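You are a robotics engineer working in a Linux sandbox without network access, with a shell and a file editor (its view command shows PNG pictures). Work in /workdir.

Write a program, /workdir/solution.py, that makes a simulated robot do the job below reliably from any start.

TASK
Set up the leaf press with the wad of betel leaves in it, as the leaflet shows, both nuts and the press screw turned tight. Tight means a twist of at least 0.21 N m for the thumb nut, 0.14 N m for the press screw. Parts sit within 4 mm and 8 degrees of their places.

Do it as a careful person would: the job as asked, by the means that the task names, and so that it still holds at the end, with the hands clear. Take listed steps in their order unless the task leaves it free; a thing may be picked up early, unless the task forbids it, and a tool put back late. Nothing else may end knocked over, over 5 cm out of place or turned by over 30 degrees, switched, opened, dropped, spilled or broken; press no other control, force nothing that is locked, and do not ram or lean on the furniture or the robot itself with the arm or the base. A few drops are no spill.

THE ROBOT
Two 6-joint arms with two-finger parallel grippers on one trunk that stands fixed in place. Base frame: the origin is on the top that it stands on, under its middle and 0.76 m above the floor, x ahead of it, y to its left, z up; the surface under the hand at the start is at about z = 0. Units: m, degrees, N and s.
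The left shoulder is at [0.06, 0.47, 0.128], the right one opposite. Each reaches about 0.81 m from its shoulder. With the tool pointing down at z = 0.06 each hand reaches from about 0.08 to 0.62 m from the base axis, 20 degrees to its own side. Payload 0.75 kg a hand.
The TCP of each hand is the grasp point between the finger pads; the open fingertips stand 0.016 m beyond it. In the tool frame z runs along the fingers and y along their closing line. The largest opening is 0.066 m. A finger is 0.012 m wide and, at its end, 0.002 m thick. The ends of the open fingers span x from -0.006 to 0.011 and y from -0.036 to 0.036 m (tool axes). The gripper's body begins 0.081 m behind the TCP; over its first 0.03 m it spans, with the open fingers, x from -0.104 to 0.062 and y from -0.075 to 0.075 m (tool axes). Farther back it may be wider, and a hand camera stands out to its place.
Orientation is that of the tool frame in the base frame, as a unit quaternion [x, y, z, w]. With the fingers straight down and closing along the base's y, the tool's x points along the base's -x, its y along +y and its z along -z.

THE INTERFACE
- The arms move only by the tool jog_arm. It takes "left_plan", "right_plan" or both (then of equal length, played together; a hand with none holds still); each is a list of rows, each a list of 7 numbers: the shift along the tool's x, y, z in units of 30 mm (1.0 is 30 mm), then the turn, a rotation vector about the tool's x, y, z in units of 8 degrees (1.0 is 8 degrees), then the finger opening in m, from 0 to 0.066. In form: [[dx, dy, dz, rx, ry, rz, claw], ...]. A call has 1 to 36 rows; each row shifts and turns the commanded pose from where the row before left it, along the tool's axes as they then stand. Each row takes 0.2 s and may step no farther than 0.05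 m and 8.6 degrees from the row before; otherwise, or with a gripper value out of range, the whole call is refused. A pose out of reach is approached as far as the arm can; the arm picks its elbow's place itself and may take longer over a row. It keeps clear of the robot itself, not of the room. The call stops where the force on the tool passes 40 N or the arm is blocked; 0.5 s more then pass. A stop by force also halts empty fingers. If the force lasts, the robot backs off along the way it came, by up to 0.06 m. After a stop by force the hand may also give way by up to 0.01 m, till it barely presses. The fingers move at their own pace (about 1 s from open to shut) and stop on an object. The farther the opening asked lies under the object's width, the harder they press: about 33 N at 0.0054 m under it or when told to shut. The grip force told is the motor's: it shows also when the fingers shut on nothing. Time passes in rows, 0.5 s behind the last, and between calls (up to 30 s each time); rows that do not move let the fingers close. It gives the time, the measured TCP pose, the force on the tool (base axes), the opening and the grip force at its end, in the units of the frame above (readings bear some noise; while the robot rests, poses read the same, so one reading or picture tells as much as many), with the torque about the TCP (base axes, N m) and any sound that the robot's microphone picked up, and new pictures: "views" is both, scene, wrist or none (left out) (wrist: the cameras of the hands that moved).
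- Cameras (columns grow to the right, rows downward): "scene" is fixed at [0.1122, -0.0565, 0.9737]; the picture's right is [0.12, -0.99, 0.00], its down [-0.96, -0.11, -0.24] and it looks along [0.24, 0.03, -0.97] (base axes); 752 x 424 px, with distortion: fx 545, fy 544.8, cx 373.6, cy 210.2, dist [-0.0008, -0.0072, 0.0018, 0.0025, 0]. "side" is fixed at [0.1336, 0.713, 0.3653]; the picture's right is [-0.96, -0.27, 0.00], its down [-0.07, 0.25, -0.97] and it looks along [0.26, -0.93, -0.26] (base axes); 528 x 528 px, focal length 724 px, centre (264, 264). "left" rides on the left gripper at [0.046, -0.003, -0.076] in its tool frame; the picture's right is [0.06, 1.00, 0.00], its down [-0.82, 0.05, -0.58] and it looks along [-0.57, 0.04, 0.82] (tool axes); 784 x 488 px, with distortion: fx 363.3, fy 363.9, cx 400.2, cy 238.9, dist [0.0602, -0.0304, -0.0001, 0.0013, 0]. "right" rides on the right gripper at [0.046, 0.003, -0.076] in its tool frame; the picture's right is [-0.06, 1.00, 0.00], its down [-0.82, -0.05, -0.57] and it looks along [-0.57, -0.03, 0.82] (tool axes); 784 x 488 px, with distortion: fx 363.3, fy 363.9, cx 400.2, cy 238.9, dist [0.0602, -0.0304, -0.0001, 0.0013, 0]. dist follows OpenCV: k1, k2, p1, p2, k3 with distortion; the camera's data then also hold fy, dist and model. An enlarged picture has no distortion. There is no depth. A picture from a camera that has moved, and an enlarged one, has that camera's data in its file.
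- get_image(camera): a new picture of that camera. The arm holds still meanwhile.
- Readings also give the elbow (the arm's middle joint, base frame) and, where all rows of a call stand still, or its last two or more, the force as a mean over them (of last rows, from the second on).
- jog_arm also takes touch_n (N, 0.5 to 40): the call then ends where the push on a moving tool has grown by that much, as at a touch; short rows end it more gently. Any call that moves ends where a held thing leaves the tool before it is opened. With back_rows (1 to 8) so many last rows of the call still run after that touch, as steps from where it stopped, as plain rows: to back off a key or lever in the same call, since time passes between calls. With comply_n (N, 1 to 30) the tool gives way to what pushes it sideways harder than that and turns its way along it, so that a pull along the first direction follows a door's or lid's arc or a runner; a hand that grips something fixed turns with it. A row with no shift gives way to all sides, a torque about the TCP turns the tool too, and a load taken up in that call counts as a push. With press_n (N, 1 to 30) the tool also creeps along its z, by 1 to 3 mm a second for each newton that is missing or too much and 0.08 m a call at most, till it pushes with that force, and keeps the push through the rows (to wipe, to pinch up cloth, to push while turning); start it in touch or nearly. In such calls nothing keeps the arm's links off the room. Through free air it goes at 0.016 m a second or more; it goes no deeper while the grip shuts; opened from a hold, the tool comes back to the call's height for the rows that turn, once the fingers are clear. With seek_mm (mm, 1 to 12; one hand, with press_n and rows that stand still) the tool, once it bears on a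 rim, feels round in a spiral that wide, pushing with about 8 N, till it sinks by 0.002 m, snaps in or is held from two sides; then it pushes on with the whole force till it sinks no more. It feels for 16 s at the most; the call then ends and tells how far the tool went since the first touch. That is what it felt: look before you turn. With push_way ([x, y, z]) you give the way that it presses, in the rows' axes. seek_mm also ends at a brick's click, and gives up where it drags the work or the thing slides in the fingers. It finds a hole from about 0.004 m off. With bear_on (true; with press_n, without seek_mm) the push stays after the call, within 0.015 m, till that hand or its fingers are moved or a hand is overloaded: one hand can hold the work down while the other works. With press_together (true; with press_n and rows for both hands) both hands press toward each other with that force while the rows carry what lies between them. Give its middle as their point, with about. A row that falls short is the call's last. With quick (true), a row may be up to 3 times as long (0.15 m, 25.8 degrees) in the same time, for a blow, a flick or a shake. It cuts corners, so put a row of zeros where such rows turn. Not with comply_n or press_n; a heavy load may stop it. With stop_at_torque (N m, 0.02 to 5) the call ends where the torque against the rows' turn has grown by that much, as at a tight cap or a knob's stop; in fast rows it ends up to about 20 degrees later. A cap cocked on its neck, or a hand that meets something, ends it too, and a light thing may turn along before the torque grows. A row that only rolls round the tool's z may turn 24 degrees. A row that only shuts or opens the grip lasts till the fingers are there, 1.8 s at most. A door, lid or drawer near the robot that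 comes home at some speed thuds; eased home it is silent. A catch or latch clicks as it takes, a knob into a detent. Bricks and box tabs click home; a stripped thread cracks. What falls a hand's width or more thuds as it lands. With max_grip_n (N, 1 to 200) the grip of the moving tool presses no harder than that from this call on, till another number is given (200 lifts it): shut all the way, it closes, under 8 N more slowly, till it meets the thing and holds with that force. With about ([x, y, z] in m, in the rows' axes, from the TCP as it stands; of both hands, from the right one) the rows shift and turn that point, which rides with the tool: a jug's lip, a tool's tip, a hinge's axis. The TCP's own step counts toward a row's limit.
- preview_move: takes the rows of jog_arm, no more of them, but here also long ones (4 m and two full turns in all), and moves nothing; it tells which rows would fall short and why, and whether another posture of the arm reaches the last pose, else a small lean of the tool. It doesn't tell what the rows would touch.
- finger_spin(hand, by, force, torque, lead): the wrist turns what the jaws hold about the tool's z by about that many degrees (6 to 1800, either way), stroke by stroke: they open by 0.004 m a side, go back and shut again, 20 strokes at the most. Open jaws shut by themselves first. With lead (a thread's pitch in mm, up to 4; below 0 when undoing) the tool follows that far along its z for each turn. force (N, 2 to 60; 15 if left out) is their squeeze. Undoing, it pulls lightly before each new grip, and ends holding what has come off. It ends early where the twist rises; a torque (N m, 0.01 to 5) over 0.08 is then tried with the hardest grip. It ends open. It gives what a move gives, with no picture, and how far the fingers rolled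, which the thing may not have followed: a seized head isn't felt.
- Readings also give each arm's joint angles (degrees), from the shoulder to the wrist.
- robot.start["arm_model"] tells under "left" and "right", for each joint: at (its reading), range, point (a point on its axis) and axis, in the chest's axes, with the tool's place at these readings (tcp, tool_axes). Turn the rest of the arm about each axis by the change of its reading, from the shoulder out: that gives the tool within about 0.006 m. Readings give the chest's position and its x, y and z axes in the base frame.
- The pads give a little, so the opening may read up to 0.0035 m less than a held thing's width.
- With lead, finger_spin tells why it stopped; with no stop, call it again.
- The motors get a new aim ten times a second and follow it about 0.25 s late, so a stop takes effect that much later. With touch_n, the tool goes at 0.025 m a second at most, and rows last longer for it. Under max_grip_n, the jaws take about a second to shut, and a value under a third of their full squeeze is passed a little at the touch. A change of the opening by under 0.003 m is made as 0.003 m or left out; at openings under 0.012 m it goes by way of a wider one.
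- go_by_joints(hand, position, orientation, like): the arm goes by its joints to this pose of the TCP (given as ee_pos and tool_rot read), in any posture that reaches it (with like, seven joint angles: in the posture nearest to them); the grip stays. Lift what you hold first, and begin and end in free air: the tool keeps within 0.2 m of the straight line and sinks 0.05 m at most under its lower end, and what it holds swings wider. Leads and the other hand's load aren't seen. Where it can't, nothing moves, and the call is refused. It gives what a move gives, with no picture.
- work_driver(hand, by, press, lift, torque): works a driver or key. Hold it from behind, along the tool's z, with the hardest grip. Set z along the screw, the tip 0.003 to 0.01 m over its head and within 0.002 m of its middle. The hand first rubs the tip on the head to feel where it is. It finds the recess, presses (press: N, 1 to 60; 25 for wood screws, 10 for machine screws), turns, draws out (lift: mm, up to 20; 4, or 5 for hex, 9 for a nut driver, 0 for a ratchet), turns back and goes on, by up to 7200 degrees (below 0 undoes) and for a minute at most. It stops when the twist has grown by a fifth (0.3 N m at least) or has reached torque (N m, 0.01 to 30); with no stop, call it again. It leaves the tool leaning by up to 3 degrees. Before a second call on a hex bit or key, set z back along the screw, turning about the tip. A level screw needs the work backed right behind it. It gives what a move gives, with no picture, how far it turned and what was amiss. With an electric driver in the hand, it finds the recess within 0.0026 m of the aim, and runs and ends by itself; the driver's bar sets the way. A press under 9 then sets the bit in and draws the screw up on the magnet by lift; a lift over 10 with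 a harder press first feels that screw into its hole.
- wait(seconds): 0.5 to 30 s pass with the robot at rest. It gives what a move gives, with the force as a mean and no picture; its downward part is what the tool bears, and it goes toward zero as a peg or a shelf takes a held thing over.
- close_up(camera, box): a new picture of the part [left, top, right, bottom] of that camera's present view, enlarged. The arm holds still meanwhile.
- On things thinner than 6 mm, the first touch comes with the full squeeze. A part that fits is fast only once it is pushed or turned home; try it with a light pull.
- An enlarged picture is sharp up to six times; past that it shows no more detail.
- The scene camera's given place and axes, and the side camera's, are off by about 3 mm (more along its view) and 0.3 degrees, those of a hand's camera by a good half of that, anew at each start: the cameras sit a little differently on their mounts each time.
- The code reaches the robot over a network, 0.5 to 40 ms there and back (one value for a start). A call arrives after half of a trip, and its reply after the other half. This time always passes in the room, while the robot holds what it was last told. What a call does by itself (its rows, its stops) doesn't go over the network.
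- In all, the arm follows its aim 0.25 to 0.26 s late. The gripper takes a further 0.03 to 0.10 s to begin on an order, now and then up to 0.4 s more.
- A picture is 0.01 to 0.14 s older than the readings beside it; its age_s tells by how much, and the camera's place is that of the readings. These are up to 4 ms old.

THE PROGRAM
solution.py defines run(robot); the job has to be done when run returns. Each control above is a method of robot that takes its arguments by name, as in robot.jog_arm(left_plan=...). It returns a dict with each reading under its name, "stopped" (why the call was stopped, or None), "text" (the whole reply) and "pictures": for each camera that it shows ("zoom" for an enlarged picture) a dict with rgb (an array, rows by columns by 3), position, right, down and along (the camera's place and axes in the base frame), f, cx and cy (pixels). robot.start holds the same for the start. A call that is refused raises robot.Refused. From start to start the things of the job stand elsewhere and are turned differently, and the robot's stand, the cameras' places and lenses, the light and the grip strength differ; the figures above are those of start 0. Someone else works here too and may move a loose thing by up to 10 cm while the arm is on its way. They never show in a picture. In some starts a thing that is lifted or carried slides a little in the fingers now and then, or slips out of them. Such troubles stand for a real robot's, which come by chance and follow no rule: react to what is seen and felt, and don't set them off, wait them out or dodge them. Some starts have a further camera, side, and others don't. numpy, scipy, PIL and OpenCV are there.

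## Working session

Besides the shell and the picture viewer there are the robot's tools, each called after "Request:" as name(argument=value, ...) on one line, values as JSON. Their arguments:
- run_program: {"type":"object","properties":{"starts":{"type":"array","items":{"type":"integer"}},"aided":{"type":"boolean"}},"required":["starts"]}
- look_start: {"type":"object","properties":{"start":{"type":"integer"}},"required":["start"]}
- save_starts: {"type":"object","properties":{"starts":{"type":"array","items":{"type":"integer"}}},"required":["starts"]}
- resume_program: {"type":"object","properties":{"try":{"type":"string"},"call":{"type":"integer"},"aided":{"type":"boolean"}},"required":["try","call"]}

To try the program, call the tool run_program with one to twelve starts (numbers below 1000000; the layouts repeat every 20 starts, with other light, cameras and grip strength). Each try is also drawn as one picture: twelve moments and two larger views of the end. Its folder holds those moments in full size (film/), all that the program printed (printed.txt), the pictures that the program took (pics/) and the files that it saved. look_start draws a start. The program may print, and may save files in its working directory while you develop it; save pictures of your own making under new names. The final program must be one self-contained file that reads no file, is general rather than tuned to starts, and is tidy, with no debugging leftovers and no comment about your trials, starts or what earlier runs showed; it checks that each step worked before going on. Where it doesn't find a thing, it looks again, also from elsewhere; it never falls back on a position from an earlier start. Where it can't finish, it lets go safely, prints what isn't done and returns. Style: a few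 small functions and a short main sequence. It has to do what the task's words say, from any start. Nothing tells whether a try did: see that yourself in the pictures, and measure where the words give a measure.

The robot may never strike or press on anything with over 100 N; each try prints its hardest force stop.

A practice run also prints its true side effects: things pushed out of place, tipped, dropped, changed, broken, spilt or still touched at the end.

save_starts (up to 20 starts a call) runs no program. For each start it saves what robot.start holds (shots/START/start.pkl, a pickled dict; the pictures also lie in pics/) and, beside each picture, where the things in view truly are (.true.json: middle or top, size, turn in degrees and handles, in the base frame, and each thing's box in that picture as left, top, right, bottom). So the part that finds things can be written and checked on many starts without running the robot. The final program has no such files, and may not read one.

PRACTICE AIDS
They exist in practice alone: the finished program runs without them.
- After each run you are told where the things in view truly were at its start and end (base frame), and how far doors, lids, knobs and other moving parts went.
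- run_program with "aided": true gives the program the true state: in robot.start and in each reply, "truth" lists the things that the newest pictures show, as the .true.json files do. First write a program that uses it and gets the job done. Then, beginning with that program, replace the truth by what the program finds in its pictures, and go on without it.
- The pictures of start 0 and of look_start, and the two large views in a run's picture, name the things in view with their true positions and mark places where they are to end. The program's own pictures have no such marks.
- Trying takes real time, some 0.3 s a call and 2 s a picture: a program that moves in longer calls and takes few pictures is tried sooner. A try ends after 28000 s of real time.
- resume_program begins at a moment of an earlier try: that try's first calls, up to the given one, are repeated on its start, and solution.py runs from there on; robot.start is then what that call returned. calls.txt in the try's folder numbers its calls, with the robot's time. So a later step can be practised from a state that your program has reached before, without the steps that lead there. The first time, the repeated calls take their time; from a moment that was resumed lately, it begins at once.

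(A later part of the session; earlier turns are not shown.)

```bash
cd /workdir && cat src/f_fit.py src/f_room.py src/g_arm.py
```

```text
def sample(img, uv):
    uv = uv.astype(np.float32)
    return cv2.remap(img, uv[..., 0], uv[..., 1], cv2.INTER_LINEAR)


def slopes(view):
    if view.slopes is None:
        img = blur(view.rgb.astype(np.float32), 0.8)
        level = blur(img.mean(axis=2), 3)[..., None] + 25
        view.slopes = [cv2.Scharr(img, cv2.CV_32F, *way) / (32 * level) for way in ((1, 0), (0, 1))]
    return view.slopes


def edge_marks(view, shape, T, width, others):
    """Per model edge point: how it moves across the edge with the pose, and the picture's edges near it."""
    eye = view.eye
    pixel = np.linalg.norm(T[:3, 3] - eye) / view.K[0, 0]
    P, tangent = shape.edges(apply(inv(T), eye), max(3 * pixel, 0.0015, width / 2))
    P, tangent = apply(T, P), tangent @ T[:3, :3].T
    uv = view.project(P)
    keep = sample(view.free, uv[None])[0] == 255
    for other, place in others:
        keep &= ~other.hides(apply(inv(place), P), apply(inv(place), eye), 0.16)
    if keep.sum() < 6:
        return None
    P, tangent, uv = P[keep], tangent[keep], uv[keep]
    along = unit(view.project(P + 1e-4 * tangent) - uv + 1e-12)
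    normal = along[:, ::-1] * (1, -1)
    G = np.stack([((view.project(P + 1e-5 * e) - uv) * normal).sum(axis=1) * 1e5 for e in np.eye(3)], axis=1)
    sigma = max(width / pixel, 0.9)
    t = np.arange(-np.ceil(2.5 * sigma) - 1, np.ceil(2.5 * sigma) + 2)
    spots = uv[:, None] + normal[:, None] * t[:, None]
    gx, gy = (sum(sample(g, spots + k * along[:, None]) for k in (-1.2, 0, 1.2)) / 3 for g in slopes(view))
    across, aside = (np.linalg.norm(gx * n[:, None, :1] + gy * n[:, None, 1:], axis=2) for n in (normal, along))
    a, b, c = across[:, :-2], across[:, 1:-1], across[:, 2:]
    strength = b ** 2 / (b ** 2 + 6 * aside[:, 1:-1] ** 2 + 0.045 ** 2) * ((b >= a) & (b > c))
    strength *= sample(view.free, spots[:, 1:-1]) == 255
    offset = t[1:-1] + np.clip(0.5 * (c - a) / (2 * b - a - c + 1e-9), -0.5, 0.5)
    return np.c_[G, np.cross(P - T[:3, 3], G)], offset, strength, sigma, keep.mean(), uv


def fit(shape, T, views, spread, widths=(0.002, 0.001, 0.0005, 0.0003), others=(), about=None):
    """Lays the shape's edges on the pictures' edges. spread: how far each of the six pose values may be off; lobes turn freely.
    Gives the pose, the share of the edges that were found, and the share that was in sight."""
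    about, binds = T if about is None else about, np.eye(6)
    if shape.lobed < np.inf:
        binds[3:, 3:] -= 0.95 * np.outer(T[:3, 2], T[:3, 2])
    stiff = binds @ np.diag(1 / np.square(spread)) @ binds
    found = sight = 0.0
    views = [view for view in views if view.shows(apply(T, shape.middle), -0.3 * view.free.shape[0])]
    for width in widths:
        marks = [m for m in (edge_marks(view, shape, T, width, others) for view in views) if m]
        if not marks:
            return T, 0.0, 0.0
        x, away = np.zeros(6), gap(T, about)
        for _ in range(5):
            H, g, hits = stiff.copy(), -stiff @ (away + x), []
            for J, offset, strength, sigma, *_ in marks:
                miss = offset - (J @ x)[:, None]
                w = strength * np.exp(-0.5 * (miss / sigma) ** 2)
                weight = 1 / (w.sum(axis=1) + 0.15) / (2.5 * sigma) ** 2
                H += J.T @ (J * (w.sum(axis=1) * weight)[:, None])
                g += J.T @ ((w * miss).sum(axis=1) * weight)
                hits.append(w.max(axis=1))
            x += np.linalg.solve(H, g)
        T = nudge(T, x)
        found, sight = np.concatenate(hits).mean(), max(m[4] for m in marks)
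    return T, found, sight
class Room:
    """How high things stand over each spot of the table, to keep the hand clear of them."""
    CORNER, SIZE, STEP = np.array([-0.2, -0.78]), (640, 1040), 0.0015
    MARGINS = (1, 2, 4, 8)

    def __init__(self, things):
        x, y = self.CORNER[:, None, None] + np.mgrid[:self.SIZE[0], :self.SIZE[1]] * self.STEP
        self.height = np.where((np.hypot(x, y) < 0.05) | ((x < 0) & (abs(y) < 0.05)), 1, 0).astype(np.float32)
        boards = np.vstack([thing.points for thing in things if "board" in thing.kind])
        self.far = boards[:, 0].max()
        self.height = np.maximum(self.height, np.clip((x - self.far - 0.015) * 1.5, 0, 0.28)).astype(np.float32)
        self.sides = boards[:, 1].min() - 0.015, boards[:, 1].max() + 0.015
        for thing in things:
            P = apply(thing.T, thing.shape.skin)
            np.maximum.at(self.height, self.cells(P), P[:, 2].astype(np.float32))
        self.wider = np.stack([cv2.dilate(self.height, disc(r)) for r in self.MARGINS], axis=-1)

    def cells(self, P):
        return tuple(np.clip(((P[:, :2] - self.CORNER) / self.STEP + 0.5).astype(int), 0, np.array(self.SIZE) - 1).T)

    def clearance(self, P, above=0.001):
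        """How many of the sideways margins these points keep."""
        return int((self.wider[self.cells(P)] + above < P[:, 2:]).all(axis=0).sum())

    def risk(self, P):
        """What it costs to pass with these points."""
        room = (P[:, 2:] - self.wider[self.cells(P)]).min(axis=0)
        return (10, 1, 0.2, 0.03, 0)[(room > (-0.002, 0.002, 0.008, 0.02)).sum()] + 3 * self.trespass(P)

    def ground(self, P):
        """The lowest and the highest of what lies under these points and close around them."""
        around = np.vstack([P + (x, y, 0) for x in (-0.004, 0.004) for y in (-0.004, 0.004)])
        heights = self.height[self.cells(around)]
        return heights.min(), heights.max()

    def trespass(self, P):
        """How far the points reach, low down, past the boards' outer edges, where the other dishes stand."""
        y = P[P[:, 2] < 0.055, 1]
        return max(0, self.sides[0] - y.min(), y.max() - self.sides[1]) if len(y) else 0

    def in_sight(self, eye, point):
        P = between(point + unit(eye - point) * 0.012, eye, 0.003)
        return self.clearance(P) > 1
DOWN = np.diag([-1.0, 1.0, -1.0])
OPEN = 0.066
SAG = np.radians([0, -0.3, 0.1, 0, 0, 0])
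FRICTION = np.radians([0.22, 0.6, 0.55, 0.15, 0.25, 0.25])
SLACK = np.radians([0.035, 0.08, 0.1, 0.08, 0.1, 0.2])
PACE = 1 / np.radians([3.5, 3, 5, 7, 7, 8])


class Trouble(Exception):
    """A step didn't work."""


class Moved(Trouble):
    """The frame or a board isn't where it was."""


class Arm:
    """One arm. Poses are true ones in the cloth's frame; the joints' own errors are learnt from the hand's pictures."""

    def __init__(self, robot, side):
        self.robot, self.side = robot, side
        chest = pose(np.array(robot.start["chest axes"], float).T, robot.start["chest position"])
        self.told = self.true = Linkage(apply(chest, robot.start["arm_model"][side]["point"][1]))
        self.doubt = np.diag(np.square([0.02, 0.02, 0.02, 0.06, 0.06, 0.04, 0.01, 0.008, 0.004, 0.006, 0.006, 0.001, 0.001, 0.002]))
        self.claw, self.lead, self.held, self.placed = OPEN, SAG, None, False
        self.take(robot.start)
        self.aim = self.seen_at = self.q
        self.lens = View(robot.start["pictures"][side])
        self.eye = self.calibrate(self.lens)

    def take(self, reply):
        get = lambda key: reply[f"{self.side}_{key}"]
        self.read = pose(Rotation.from_quat(get("tool_rot")).as_matrix(), get("ee_pos"))
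        self.q, self.width, self.reply = self.told.solve(self.read), get("grip_width"), reply
        self.force, self.twist = np.array(get("ft_force")), -self.read[:3, 2] @ get("moment")
        return reply

    @property
    def tool(self):
        return self.true.forward(self.q)

    def calibrate(self, view):
        """The camera's pose on the hand, from the fingers in its picture."""
        view.T = inv(self.read) @ view.told
        fingers = Fingers(self.width)
        tries = [fit(fingers, pose(p=(x, y, 0)), [view], [0.002] * 3 + [0.003] * 3, (0.001, 0.0005, 0.0003, 0.0002), about=np.eye(4))
                 for x in (-0.003, 0, 0.003) for y in (-0.002, 0, 0.002)]
        return inv(max(tries, key=lambda t: t[1])[0]) @ view.T

    def look(self, cloth):
        """A picture of the hand's camera, placed by the cloth in it; the arm learns where it truly is."""
        view = View(self.robot.get_image(camera=self.side)["pictures"][self.side], self.lens.white)
        fingers = Fingers(self.width)
        for piece in fingers.both(Fingers.WEDGE) + fingers.both(Fingers.ROOT):
            view.cover(piece, 3, self.eye)
        clear = view.free.copy()
        if self.held:
            for piece in self.held.shape.pieces:
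                view.cover(apply(self.held.in_hand, piece), 8, self.eye)
        self.placed |= self.learn(cloth, view)
        view.free, view.T = clear, self.tool @ self.eye
        return view

    def learn(self, cloth, view):
        """Corrects the arm's errors by the cloth in the picture, unless that is too little to outweigh what is known."""
        self.doubt[:6, :6] += np.eye(6) * (0.0004 + 0.0006 * np.abs(self.q - self.seen_at).max()) ** 2
        self.seen_at, start = self.q, self.true.errors
        camera = lambda errors: Linkage(self.told.shoulder, errors).forward(self.q) @ self.eye
        J = np.array([gap(camera(start + 1e-5 * e), camera(start)) * 1e5 for e in np.eye(len(start))]).T
        expected = J @ self.doubt @ J.T
        for rough in (False, True)[int(np.trace(expected[:3, :3]) > 0.004 ** 2):]:
            found = cloth.locate(view, camera(start), rough)
            if found:
                T, noise, count = found
                weight, off = np.linalg.inv(expected + noise + np.diag([0.0001] * 3 + [0.0004] * 3) ** 2), gap(T, camera(start))
                if count >= (25 if rough else 10) and off @ weight @ off < 40 + count:
                    gain, errors = self.doubt @ J.T @ weight, start
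                    for _ in range(3):
                        errors = start + gain @ (gap(T, camera(errors)) + J @ (errors - start))
                    self.true, self.doubt = Linkage(self.told.shoulder, errors), self.doubt - gain @ J @ self.doubt
                    return True
        return False

    def rows_to(self, aim):
        """The rows that take the commanded pose to that of these joint angles."""
        start = self.told.forward(self.aim)
        move, self.aim = gap(self.told.forward(aim), start), aim
        n = 1 + int(max(np.linalg.norm(move[:3]) / 0.048, np.degrees(np.linalg.norm(move[3:])) / 8.4))
        axes = [rot(move[3:] * i / n) @ start[:3, :3] for i in range(n)]
        return [[*(move[:3] @ R / n / 0.03), *(np.degrees(move[3:] @ R) / n / 8), self.claw] for R in axes]

    def still(self, n):
        return [[0] * 6 + [self.claw]] * n

    def play(self, rows, may_stop=False, **options):
        """Runs the rows and tells whether they were stopped. Trouble where they shouldn't be, or the part has left the fingers."""
        for i in range(0, len(rows), 36):
            plan = [[float(v) for v in row] for row in rows[i:i + 36]]
            stopped = self.take(self.robot.jog_arm(**{self.side + "_plan": plan}, **options))["stopped"]
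            if stopped or "press_n" in options:
                self.aim, self.lead = self.q, np.zeros(6)
            if self.held and (self.width < 0.004 or "left the tool" in str(stopped)):
                self.held, lost = None, self.held
                raise Trouble(f"the {lost.kind} left the fingers")
            if stopped and not may_stop:
                raise Trouble(stopped)
        return bool(stopped)

    def follow(self, path, rest=1):
        """Goes through these joint angles. Each joint's aim leads it by what its friction holds back,
        and by what it fell short of in the last move."""
        at, short, rows = self.q, self.aim - self.q - self.lead, []
        for q in np.clip(path, *Linkage.LIMITS):
            moves = abs(q - at) > SLACK
            self.lead = np.where(moves, SAG + FRICTION * np.sign(q - at), self.lead)
            at = np.where(moves, q, at)
            rows += self.rows_to(at + self.lead + short)
        self.play(rows + self.still(rest))

    def roll(self, angle, rest=0, pace=24, **options):
        """Turns the last joint alone, by at most pace degrees a row."""
        n = 1 + int(abs(np.degrees(angle)) / pace)
        self.aim = self.aim + angle * np.eye(6)[5]
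        return self.play([[0] * 5 + [np.degrees(angle) / n / 8, self.claw]] * n + self.still(rest), **options)

    def go(self, goal, step=0.01):
        """Goes straight to goal, or as far as the arm stretches."""
        start = self.tool
        move = gap(self.toward(start, goal), start)
        n = 1 + int(max(np.linalg.norm(move[:3]) / step, np.linalg.norm(move[3:]) / (8 * step)))
        self.follow([self.true.solve(nudge(start, move * i / n)) for i in range(1, n + 1)])

    def toward(self, start, goal):
        """The last pose on the line from start to goal that the arm reaches."""
        line = (nudge(start, gap(goal, start) * share) for share in np.linspace(1, 0, 11))
        return next((T for T in line if self.strain(T) < np.inf), start)

    def ease(self, goal, way=-UP, point=(0, 0, 0.02), within=1, steer=0.8):
        """Feels its way in small steps till the point of the tool is at its place in goal, or till the hand bears on something.
        Where it arrives too far to the side, it takes a new run-up. Gives how much of the way is left."""
        free, left, point, run_ups = max(1, -self.force @ way), np.inf, pose(p=point), 2
        for _ in range(25):
            miss, before, push = gap(goal @ point, self.tool @ point), left, -self.force @ way
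            left = miss[:3] @ way
            miss[:3] -= way * left
            if 0.0008 < before - left < 1:
                free = (free + push) / 2
            elif push > free + 4.5:
                break
            step = np.clip(0.7 * left, 0.0015, 0.006)
            if left < 0.001:
                if not run_ups or max(np.linalg.norm(miss[:3]), -left / 2) < within:
                    break
                step, run_ups = left - 0.005, run_ups - 1
            self.follow([self.true.solve(nudge(self.tool @ point, steer * miss + np.r_[way * step, 0, 0, 0]) @ inv(point))], 0)
        return left

    def seek(self):
        """Presses down lightly and feels round for the hole."""
        self.play(self.still(4), may_stop=True, press_n=6, seek_mm=4, push_way=[float(v) for v in -self.tool[2, :3]])

    def relax(self):
        """Takes the push off whatever the hand touches."""
        self.lead = SAG
        self.play(self.rows_to(self.q + self.lead))

    def fingers(self, opening, force=None):
        self.claw = float(np.clip(opening, 0, OPEN))
        self.play(self.still(4), **({"max_grip_n": force} if force else {}))

    @property
    def parking(self):
        return downward(0, (0.25, self.told.shoulder[1], 0.27))

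    def cloud(self):
        hand = hand_points(max(self.claw, self.width))
        return np.vstack([hand, apply(self.held.in_hand, self.held.shape.points)]) if self.held else hand

    def strain(self, T):
        """How awkward a pose is for the arm; infinite out of reach."""
        spare = np.degrees(self.true.spare(self.true.solve(T)))
        if (spare < (2, 1, 4, 3, 1, 3)).any():
            return np.inf
        return (np.clip(1 - spare / (20, 10, 35, 20, 12, 25), 0, 1) ** 2).sum() * 2 + 1 + T[2, 2]

    def travel(self, goal, room):
        """Goes to goal by the shortest of some ways that keeps well clear of everything."""
        cloud, start, end = self.cloud(), self.q, self.true.solve(goal)
        raised = lambda q, a: np.clip(q + np.radians(a) * np.array([0, -1, 0.3, 0, 0.7 * np.cos(q[3]), 0]), *Linkage.LIMITS)
        rng = np.random.default_rng(0)
        ways = [[start, raised(start, a), raised(end, b), end] for a in (0, 5, 10, 18, 28) for b in (0, 5, 10, 18, 28)]
        ways += [[start, raised(start, a), raised((start + end) / 2 + rng.normal(0, 0.3, 6), 20), raised(end, a), end] for a in (0, 5, 12) * 20]
        length = lambda way: np.linalg.norm(np.diff(way, axis=0)[:, :3], axis=1).sum()
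        least, best = 25, None
        for way in sorted(ways, key=length):
            path, cost = joint_line(way), length(way)
            for q in np.vstack([np.linspace(a, b, 4)[1:] for a, b in zip([start, *path], path)]):
                if cost > least:
                    break
                cost += room.risk(apply(self.true.forward(q), cloud))
            if cost < least:
                least, best = cost, path
        if best is None:
            raise Trouble(f"the {self.side} arm finds no clear way")
        self.lead = self.aim - self.q
        self.follow(best, 2)


def joint_line(way):
    """Joint angles through these corners, a row's worth apart."""
    return np.vstack([between(a * PACE, b * PACE, 1)[1:] / PACE for a, b in zip(way, way[1:]) if (a != b).any()] or way[-1:])


def close_up(robot, camera, view, point, radius):
    middle = view.project(np.asarray(point, float))
    half = view.K[0, 0] * radius / np.linalg.norm(view.eye - point)
    size = np.array(view.rgb.shape[1::-1])
    half = np.minimum(max(half, size[1] / 12) * size / size[1], size / 2)
    if np.any(middle < 0) or np.any(middle > size):
        return None
    middle = np.clip(middle, half, size - half)
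    box = [int(v) for v in (*(middle - half), *(middle + half))]
    return View(robot.close_up(camera=camera, box=box)["pictures"]["zoom"], view.white)


def downward(yaw, p):
    """The tool pointing down; at yaw 0 its camera looks along the base's x."""
    return pose(rot(UP * yaw) @ DOWN, p)
```

```bash
cd /workdir && cat src/h_plan.py src/i_bench.py
```

```text
SPINS = np.radians(np.arange(0, 360, 15))
PADS, TIPS = 0.003, 0.0169  # the middle of the pads along the tool's x, and the finger ends along its z
TURNING = (45, -45, 60, -60, 75, -75, 90, -90, 105, -105, 120, -120, 135, -135)
# kind: the squeeze, and its grips: the width there, the fingers' opening round that, the height on the part's axis,
# how far the finger ends go past that, and the leans of the tool from the axis
GRIPS = {
    "beaker": (15, [(0.058, 0.066, 0.046, 0.008, (0, 15, -15)), (0.058, 0.066, 0.026, 0.006, TURNING)]),
    "basket": (15, [(0.0486, 0.06, 0.043, 0.006, (0, 15, -15)), (0.0486, 0.06, 0.018, 0.006, TURNING[6:]), (0.0486, 0.06, 0.041, 0.005, TURNING[:6])]),
    "wad": (4, [(0.033, 0.048, 0.011, 0.0035, (0, 15, -15)), (0.033, 0.048, 0.009, 0.004, TURNING[:8])]),
    "piston": (10, [(0.016, 0.032, 0.039, 0.007, (0, 15, -15, 30, -30)), (0.016, 0.032, 0.027, 0.005, TURNING)]),
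    "crossbar": (30, [(0.03, 0.042, 0.0055, 0.0025, (0, 15, -15, 25, -25))]),
    "nut": (19, [(0.027, 0.04, 0.009, 0.005, (0, 6, -6, 20, -20, 35, -35)), (0.027, 0.04, 0.009, 0.004, TURNING)]),
    "screw": (22, [(0.04, 0.057, 0.054, 0.01, (0, 6, -6, 20, -20)), (0.04, 0.057, 0.054, 0.008, TURNING),
                   (0.012, 0.028, 0.01, 0.007, TURNING[10:] + (150, -150))]),
}
# kind: how far it goes down its thread, the thread's pitch, and the twist that is asked for
THREADS = {"nut": (0.0065, 0.00125, 0.21), "screw": (0.01, 0.002, 0.14)}


class Thing:
    """T: its pose, None while it is held or not found. views: the hand's pictures that last showed it.
    not_at: spots where it was looked for in vain. askew: it may lie tilted without showing it."""

    def __init__(self, kind):
        self.kind, self.shape = kind, SHAPES[kind]
        self.T = self.in_hand = self.seat = None
        self.views, self.not_at, self.seated, self.askew = [], [], False, False

    @property
    def points(self):
        return apply(self.T, self.shape.points)

    @property
    def middle(self):
        return apply(self.T, self.shape.middle)

    def spins(self, T):
        """The turns about its own axis that leave the part at T as it is, the first with its y axis level."""
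        if self.kind == "crossbar":
            return np.array([0, np.pi])
        return np.arctan2(T[2, 1], T[2, 0]) + (SPINS if abs(T[2, 2]) > 0.5 else SPINS[::12])


class Place:
    """A pose for a part, on a host or on the table. rim: how high over it the part may meet an edge.
    floor: how high over it the finger ends have to stay."""

    def __init__(self, local, host=None, rim=0.0, floor=-1.0):
        self.local, self.host, self.rim, self.floor = local, host, rim, floor

    @property
    def T(self):
        return self.host.T @ self.local if self.host else self.local

    def fall(self, grasp):
        """From how high a part in this grasp has to be let go."""
        return max(0.006 * grasp.rolled, self.floor - apply(grasp.T, grasp.hand)[:, 2].min())


class Grasp:
    """The tool's pose T in a part's frame, the hand's points as it opens there, and what speaks against this grasp."""

    def __init__(self, kind, T, width, opening, cost=0):
        self.T, self.width, self.opening, self.cost, self.hand = T, width, opening, cost, hand_points(opening)
        self.lean, self.rolled = np.degrees(np.arccos(np.clip(-T[2, 2], -1, 1))), abs(T[2, 1]) > 0.14
        self.may_seat = not self.rolled and self.lean < (100 if kind in THREADS else 35)


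def grasps(kind):
    """The tool leans about its closing line and, to take a bar that lies askew by its edges, rolls.
    Low parts may be taken less deep, and the bar off its middle."""
    ways = [(0, 0, lean, *grip) for *grip, leans in GRIPS[kind][1] for lean in leans]
    if kind == "crossbar":
        ways += [(0, roll, 0, *ways[0][3:6], 0.0045) for roll in (12, -12, 20, -20, 30, -30)]
        ways = [(x, *way[1:]) for way in ways for x in (0, 0.02, -0.02)]
    return [Grasp(kind, pose(rot([np.radians(roll), 0, 0]) @ turn_y(np.radians(lean)) @ DOWN, (x, 0, height)) @ pose(p=(-PADS, 0, depth - less - TIPS)),
                  width, opening, 40 * abs(x) + 400 * less + 0.3 * (0 < abs(lean) < 10))
            for x, roll, lean, width, opening, height, depth in ways for less in (0, 0.0025)[:1 + (kind in ("crossbar", "nut"))]]


def held_grasp(arm):
    return Grasp(arm.held.kind, inv(arm.held.in_hand), arm.width, arm.width + 0.012)


def effort(arm, room, hand, tool, lift):
    """How hard it is to work at this tool pose, and to leave it backward or upward; infinite where it can't be done."""
    cost = arm.strain(tool)
    if cost == np.inf or arm.strain(backed(tool, 0.015)) == np.inf:
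        return np.inf
    P = apply(tool, hand)
    margin = min(room.clearance(P), room.clearance(P - 0.02 * tool[:3, 2]))
    return max(cost, arm.strain(lifted(tool, lift))) + (np.inf, 2.5, 0.8, 0.2, 0)[margin] + 25 * room.trespass(P)


def best_spin(arm, grasp, room, thing, place=None, lift=0.03):
    """The effort of taking the part with this grasp, or of leaving it at the place, and the part's easiest turn for that."""
    if place is thing.seat and not grasp.may_seat:
        return np.inf, 0
    T, lift = (lifted(place.T, place.fall(grasp)), max(0, place.rim - place.fall(grasp)) + 0.012) if place else (thing.T, lift)
    tools = [(spun(T, angle) @ grasp.T, angle) for angle in thing.spins(T)]
    return min((effort(arm, room, grasp.hand, tool, lift) + 0.05 * abs(arm.true.solve(tool) - arm.q).max(), angle) for tool, angle in tools)


def stands(room, kind):
    """Free level places to set a part down on, upright and lying, the roomiest first."""
    tall = cv2.distanceTransform((room.height < 0.01).astype(np.uint8), cv2.DIST_L2, 3) * room.STEP
    spots = np.array([(x, y, 0) for x in np.arange(0.1, room.far - 0.03, 0.015) for y in np.arange(room.sides[0] + 0.04, room.sides[1] - 0.04, 0.015)])
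    spots = spots[np.argsort(0.15 * abs(spots[:, 1]) - np.minimum(tall[room.cells(spots)], 0.09))]
    stances = [(0, yaw) for yaw in (SPINS[:12:3] if kind == "crossbar" else SPINS[:int(kind != "screw")])]
    stances += [(LOOKS[kind][3][0], yaw) for yaw in SPINS[::3] if kind != "crossbar"]
    places = []
    for angle, yaw in stances:
        T, taken = resting(kind, angle, yaw, np.zeros(3)), []
        P = apply(T, SHAPES[kind].points[::3])
        for spot in spots:
            if len(taken) < (4 if angle or kind == "crossbar" else 8) and all(np.linalg.norm(spot - other) > 0.08 for other in taken):
                low, high = room.ground(P * 1.15 + spot)
                if high < min(0.009, low + 0.001) and room.clearance(P + spot + UP * 0.012) == 4:
                    taken.append(spot)
                    places.append(Place(pose(T[:3, :3], T[:3, 3] + spot + UP * high)))
    return places


def route(arms, room, thing):
    """The first move of the easiest way for the part to its seat, straight or with new grasps at stops on the table:
    the arm, its grasp, and the place to bring the part to."""
    efforts = lambda holds, places: np.array([[best_spin(*hold, room, thing, place)[0] for hold in holds] for place in places])
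    holds = [(arm, grasp) for grasp in grasps(thing.kind) for arm in arms]
    first = [(arm, held_grasp(arm)) for arm in arms if arm.held] or holds
    costs = np.array([grasp.cost for _, grasp in holds])
    taking = efforts(holds, [None])[0] + costs if first is holds else 0
    places = [thing.seat]
    total = taking + efforts(first, places)
    if total.min() > 2.5 or thing.askew:
        places += stands(room, thing.kind)
        table = efforts(holds, places)
        hops = (table[:, None] + table[None] + costs).min(axis=2) + 2
        onward = np.r_[0, hops[1:, 0]]
        for _ in range(2):
            onward = np.minimum(onward, (hops + onward).min(axis=1))
        total = taking + (table if first is holds else efforts(first, places)) + onward[:, None]
        total[0] += 50 * thing.askew
    if total.min() == np.inf:
        raise Trouble(f"no way to bring the {thing.kind} to its place")
    place, hold = np.unravel_index(total.argmin(), total.shape)
    return *first[hold], places[place]


def viewpoint(arm, room, point, distance, unlike=()):
    """A clear tool pose from which the hand's camera sees the point, from another side than the views in unlike."""
    options, cloud = [], arm.cloud()
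    for yaw in SPINS:
        for far, lean in ((1, 0), (1, -0.3), (1, 0.3), (1.15, 0.15), (1.3, 0), (1.3, 0.35), (1.7, 0), (1.7, 0.35), (1.7, -0.35)):
            R = turn_z(yaw) @ turn_y(-lean) @ DOWN
            way = R @ arm.eye[:3, 2]
            T = pose(R, point - way * distance * far - R @ arm.eye[:3, 3])
            same = max([way @ unit(point - view.eye) for view in unlike], default=0)
            cost = arm.strain(T) + 2 * far + 0.2 * abs(arm.true.solve(T) - arm.q).max() + 15 * max(0, same - 0.85)
            options.append((cost, len(options), T))
    for cost, _, T in sorted(options):
        P = apply(T, cloud)
        if cost < np.inf and P[:, 2].min() > 0.068 and room.clearance(P, 0.025) == 4 and room.in_sight(apply(T, arm.eye[:3, 3]), point):
            return T
    return None
FOUND = {"blue board": 0.22, "teal board": 0.22, "frame": 0.22, "crossbar": 0.3, "basket": 0.28, "beaker": 0.25, "piston": 0.27,
         "wad": 0.2, "screw": 0.22, "nut": 0.46}
SLEEVE = (0.075, 0, 0.034)
GRIPPED = np.array([0.002, 0.002, 0.0001, 0.02, 0.02, 0.03])
SLID = np.array([0.003, 0.001, 0.003, 0.03, 0.12, 0.03])


def near(spot, reach):
    return lambda P: np.linalg.norm(P[..., :2] - spot[:2], axis=-1) < reach


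class Bench:
    """The robot at its table, and what it knows of the things there. One arm is busy at a time; the other is parked."""

    def __init__(self, robot):
        self.robot, self.arms = robot, [Arm(robot, side) for side in ("left", "right")]
        self.boards = [Thing("blue board"), Thing("teal board")]
        self.frame = Thing("frame")
        self.parts = [Thing(kind) for kind in ("crossbar", "basket", "beaker", "piston", "wad", "screw", "nut", "nut")]
        self.busy = self.scene = self.before = self.cloth = None

    def known(self, without=None):
        return [thing for thing in [*self.boards, self.frame, *self.parts] if thing.T is not None and thing is not without]

    def room(self, without=None):
        return Room(self.known(without))

    def around(self, thing):
        """The shapes and poses of what may hide the thing."""
        others = [(other.shape, other.T) for other in self.known(thing) if other not in self.boards]
        return others + [(arm.held.shape, arm.tool @ arm.held.in_hand) for arm in self.arms if arm.held]

    def shift(self, thing, T):
        """Notes a new pose; what is seated goes along with the frame."""
        for part in self.parts:
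            if part.seated and thing is self.frame:
                part.T = T @ inv(thing.T) @ part.T
        thing.T = T

    def begin(self):
        for arm in self.arms:
            arm.follow(joint_line([arm.q, arm.true.solve(arm.parking)]))
        self.survey()
        on_board = lambda P: np.any([(abs(apply(inv(board.T), P)[..., :2]) < (0.19, 0.082)).all(axis=-1) for board in self.boards], axis=0)
        for part in self.parts:
            part.T = self.search(part, self.scene, on_board, fallen=False)
        self.cloth = Cloth(self.scene, self.known())

    def survey(self):
        """Takes the scene camera's pictures with both arms parked, and finds the boards and the frame in them."""
        self.use(None)
        for _ in range(3):
            whole = View(self.robot.get_image(camera="scene")["pictures"]["scene"], self.scene and self.scene[0].white)
            pieces = [close_up(self.robot, "scene", whole, np.array([x, y, 0]), 0.135) for x in (0.2, 0.42) for y in (-0.22, 0, 0.22)]
            self.before, self.scene = self.scene, [whole] + [view for view in pieces if view]
            poses = [find_board(board.kind, self.scene[1:]) for board in self.boards] + [self.search(self.frame, self.scene)]
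            if all(T is not None for T in poses):
                break
        else:
            raise Trouble("the frame and the boards aren't to be seen")
        if self.frame.T is not None and poses[2][:3, 0] @ self.frame.T[:3, 0] < 0:
            poses[2] = spun(poses[2], np.pi)
        for thing, T in zip([*self.boards, self.frame], poses):
            self.shift(thing, T)

    def candidates(self, thing, views, where, before=None, fallen=True, count=4):
        """Groups of poses that the thing may have in these pictures from one eye, away from the other parts."""
        taken = [part.middle for part in self.parts if part.T is not None and thing not in (part, self.frame)] + thing.not_at
        taken += [apply(self.boards[1].T, SLEEVE)] if thing.kind == "nut" else []
        eye = views[0].eye

        def allowed(P):
            rays, ok = unit(P - eye), where(P)
            for spot in taken:
                ok &= rays @ unit(spot - eye) < np.cos(0.016 / np.linalg.norm(spot - eye))
            return ok
        return guesses(thing.kind, views, allowed, count, before, fallen)

    def search(self, thing, views, where=near(UP, 1), before=None, fallen=True, least=0.75):
        """The thing's likeliest pose in these pictures from one eye; None if nothing looks like it."""
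        found = [(None, least * FOUND[thing.kind])]
        for tries in self.candidates(thing, views, where, before, fallen):
            sharp = [view for view in views[1:] if view.shows(tries[0][:3, 3], 30)][:1] or views[:1]
            found.append(best_fit(thing.kind, tries, sharp, self.around(thing)))
        return max(found, key=lambda result: result[1])[0]

    def use(self, arm):
        """Parks the other arm. An arm learns from high up where it truly is before it goes near anything."""
        if self.busy not in (None, arm):
            self.busy.travel(self.busy.parking, self.room())
        self.busy, views = arm, []
        for x in (0.15, 0.3, 0.1, 0.4, 0.2) if arm else ():
            if not arm.placed:
                views += self.look_at(np.array([x, self.frame.T[1, 3], 0]), 0.4, views)
        if arm and not arm.placed:
            raise Trouble(f"the {arm.side} hand's camera finds no bearings")

    def look_at(self, point, distance, unlike=()):
        """The busy hand's picture of the point, in a list that is empty where it can't get one."""
        room = self.room()
        T = viewpoint(self.busy, room, point, distance, unlike)
        if T is None:
            return []
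        self.busy.travel(T, room)
        return [self.busy.look(self.cloth)]

    def look_round(self, point, distance, count):
        """Pictures of the point from several sides, by the nearer hand if it can."""
        for arm in sorted(self.arms, key=lambda arm: abs(arm.told.shoulder[1] - point[1]) - 0.12 * (arm is self.busy)):
            self.use(arm)
            views = []
            for _ in range(count):
                views += self.look_at(point, distance, views)
            if views:
                return views
        return []

    def confirm(self, thing, views):
        """Fits a thing again where it was. False where these pictures should show it there and don't."""
        fixed = thing.seated or thing not in self.parts
        T, score, sight = best_fit(thing.kind, [thing.T], views, self.around(thing), ON_TABLE if fixed else LOOSE)
        slight = fixed and np.linalg.norm(apply(T, thing.shape.points) - thing.points, axis=1).max() < 0.004
        if score > FOUND[thing.kind] and sight > (0.08 if slight else 0.3):
            self.shift(thing, T)
        return score > 0.7 * FOUND[thing.kind] or sight < 0.5

    def inspect(self, part):
        """Finds the part's exact pose near where it is thought to be, and checks on its neighbours. False if it isn't there."""
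        spot = part.middle
        views, T, score = self.look_round(np.r_[spot[:2], part.points[:, 2].max()], 0.17, 2), None, 0
        if views:
            groups = [[part.T]] + [tries for view in views for tries in self.candidates(part, [view], near(spot, 0.05), count=1)]
            T, score, _ = max((best_fit(part.kind, tries, views, self.around(part)) for tries in groups), key=lambda result: result[1])
        part.T, part.views, part.not_at = (T, views, []) if score > FOUND[part.kind] else (None, [], part.not_at + [spot])
        for thing in self.known(part) if views else ():
            if not thing.seated and np.linalg.norm(thing.middle - spot) < 0.17 and not self.confirm(thing, views):
                if thing not in self.parts:
                    raise Moved(f"the {thing.kind} has moved")
                T = self.search(thing, views[-1:], near(thing.middle, 0.12), least=1.1)
                thing.T = thing.T if T is None else T
        return part.T is not None

    def sightings(self, part):
        """Poses that the part may have: where it was, where the scene has changed, in its seat, anywhere in the scene
        camera's pictures, and anywhere in those of the hands."""
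        yield part.T
        self.survey()
        yield self.search(part, self.scene, before=self.before)
        yield part.seat.T
        for _ in range(3):
            yield self.search(part, self.scene)
        for y in (-0.28, -0.1, 0.1, 0.28):
            for x in (0.15, 0.3, 0.45):
                for view in self.look_round(np.array([x, y, 0]), 0.28, 1):
                    yield self.search(part, [view], least=1)

    def find(self, part):
        """Makes sure of the part's pose."""
        for part.T in self.sightings(part):
            if part.T is not None and self.inspect(part):
                return
        part.not_at = []
        raise Trouble(f"the {part.kind} isn't to be found")

    def check_hand(self, carried=True):
        """A picture of the busy hand, by which the part's pose in its fingers is fitted anew.
        One picture tells little of the depth, so that is kept unless the part shows to have slid."""
        arm, part = self.busy, self.busy.held
        view = arm.look(self.cloth)
        own = copy.copy(view)
        own.T = arm.eye
        turns = (0,) if part.kind == "wad" else (0, 0.2, -0.2)
        tries = [nudge(part.in_hand, np.array([0, 0, z, 0, a, 0])) for z in (0, 0.004) for a in turns]
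        T, score, _ = best_fit(part.kind, tries, [own], spread=SLID)
        seen = [unit(apply(place, part.shape.middle) - own.eye) for place in (T, part.in_hand)]
        if not carried or (np.linalg.norm(seen[0] - seen[1]) < 0.012 and np.linalg.norm(gap(T, part.in_hand)[3:]) < 0.06):
            T, score, _ = best_fit(part.kind, [part.in_hand], [own], spread=GRIPPED)
        if score > 0.5 * FOUND[part.kind]:
            part.in_hand = T
        return view
```

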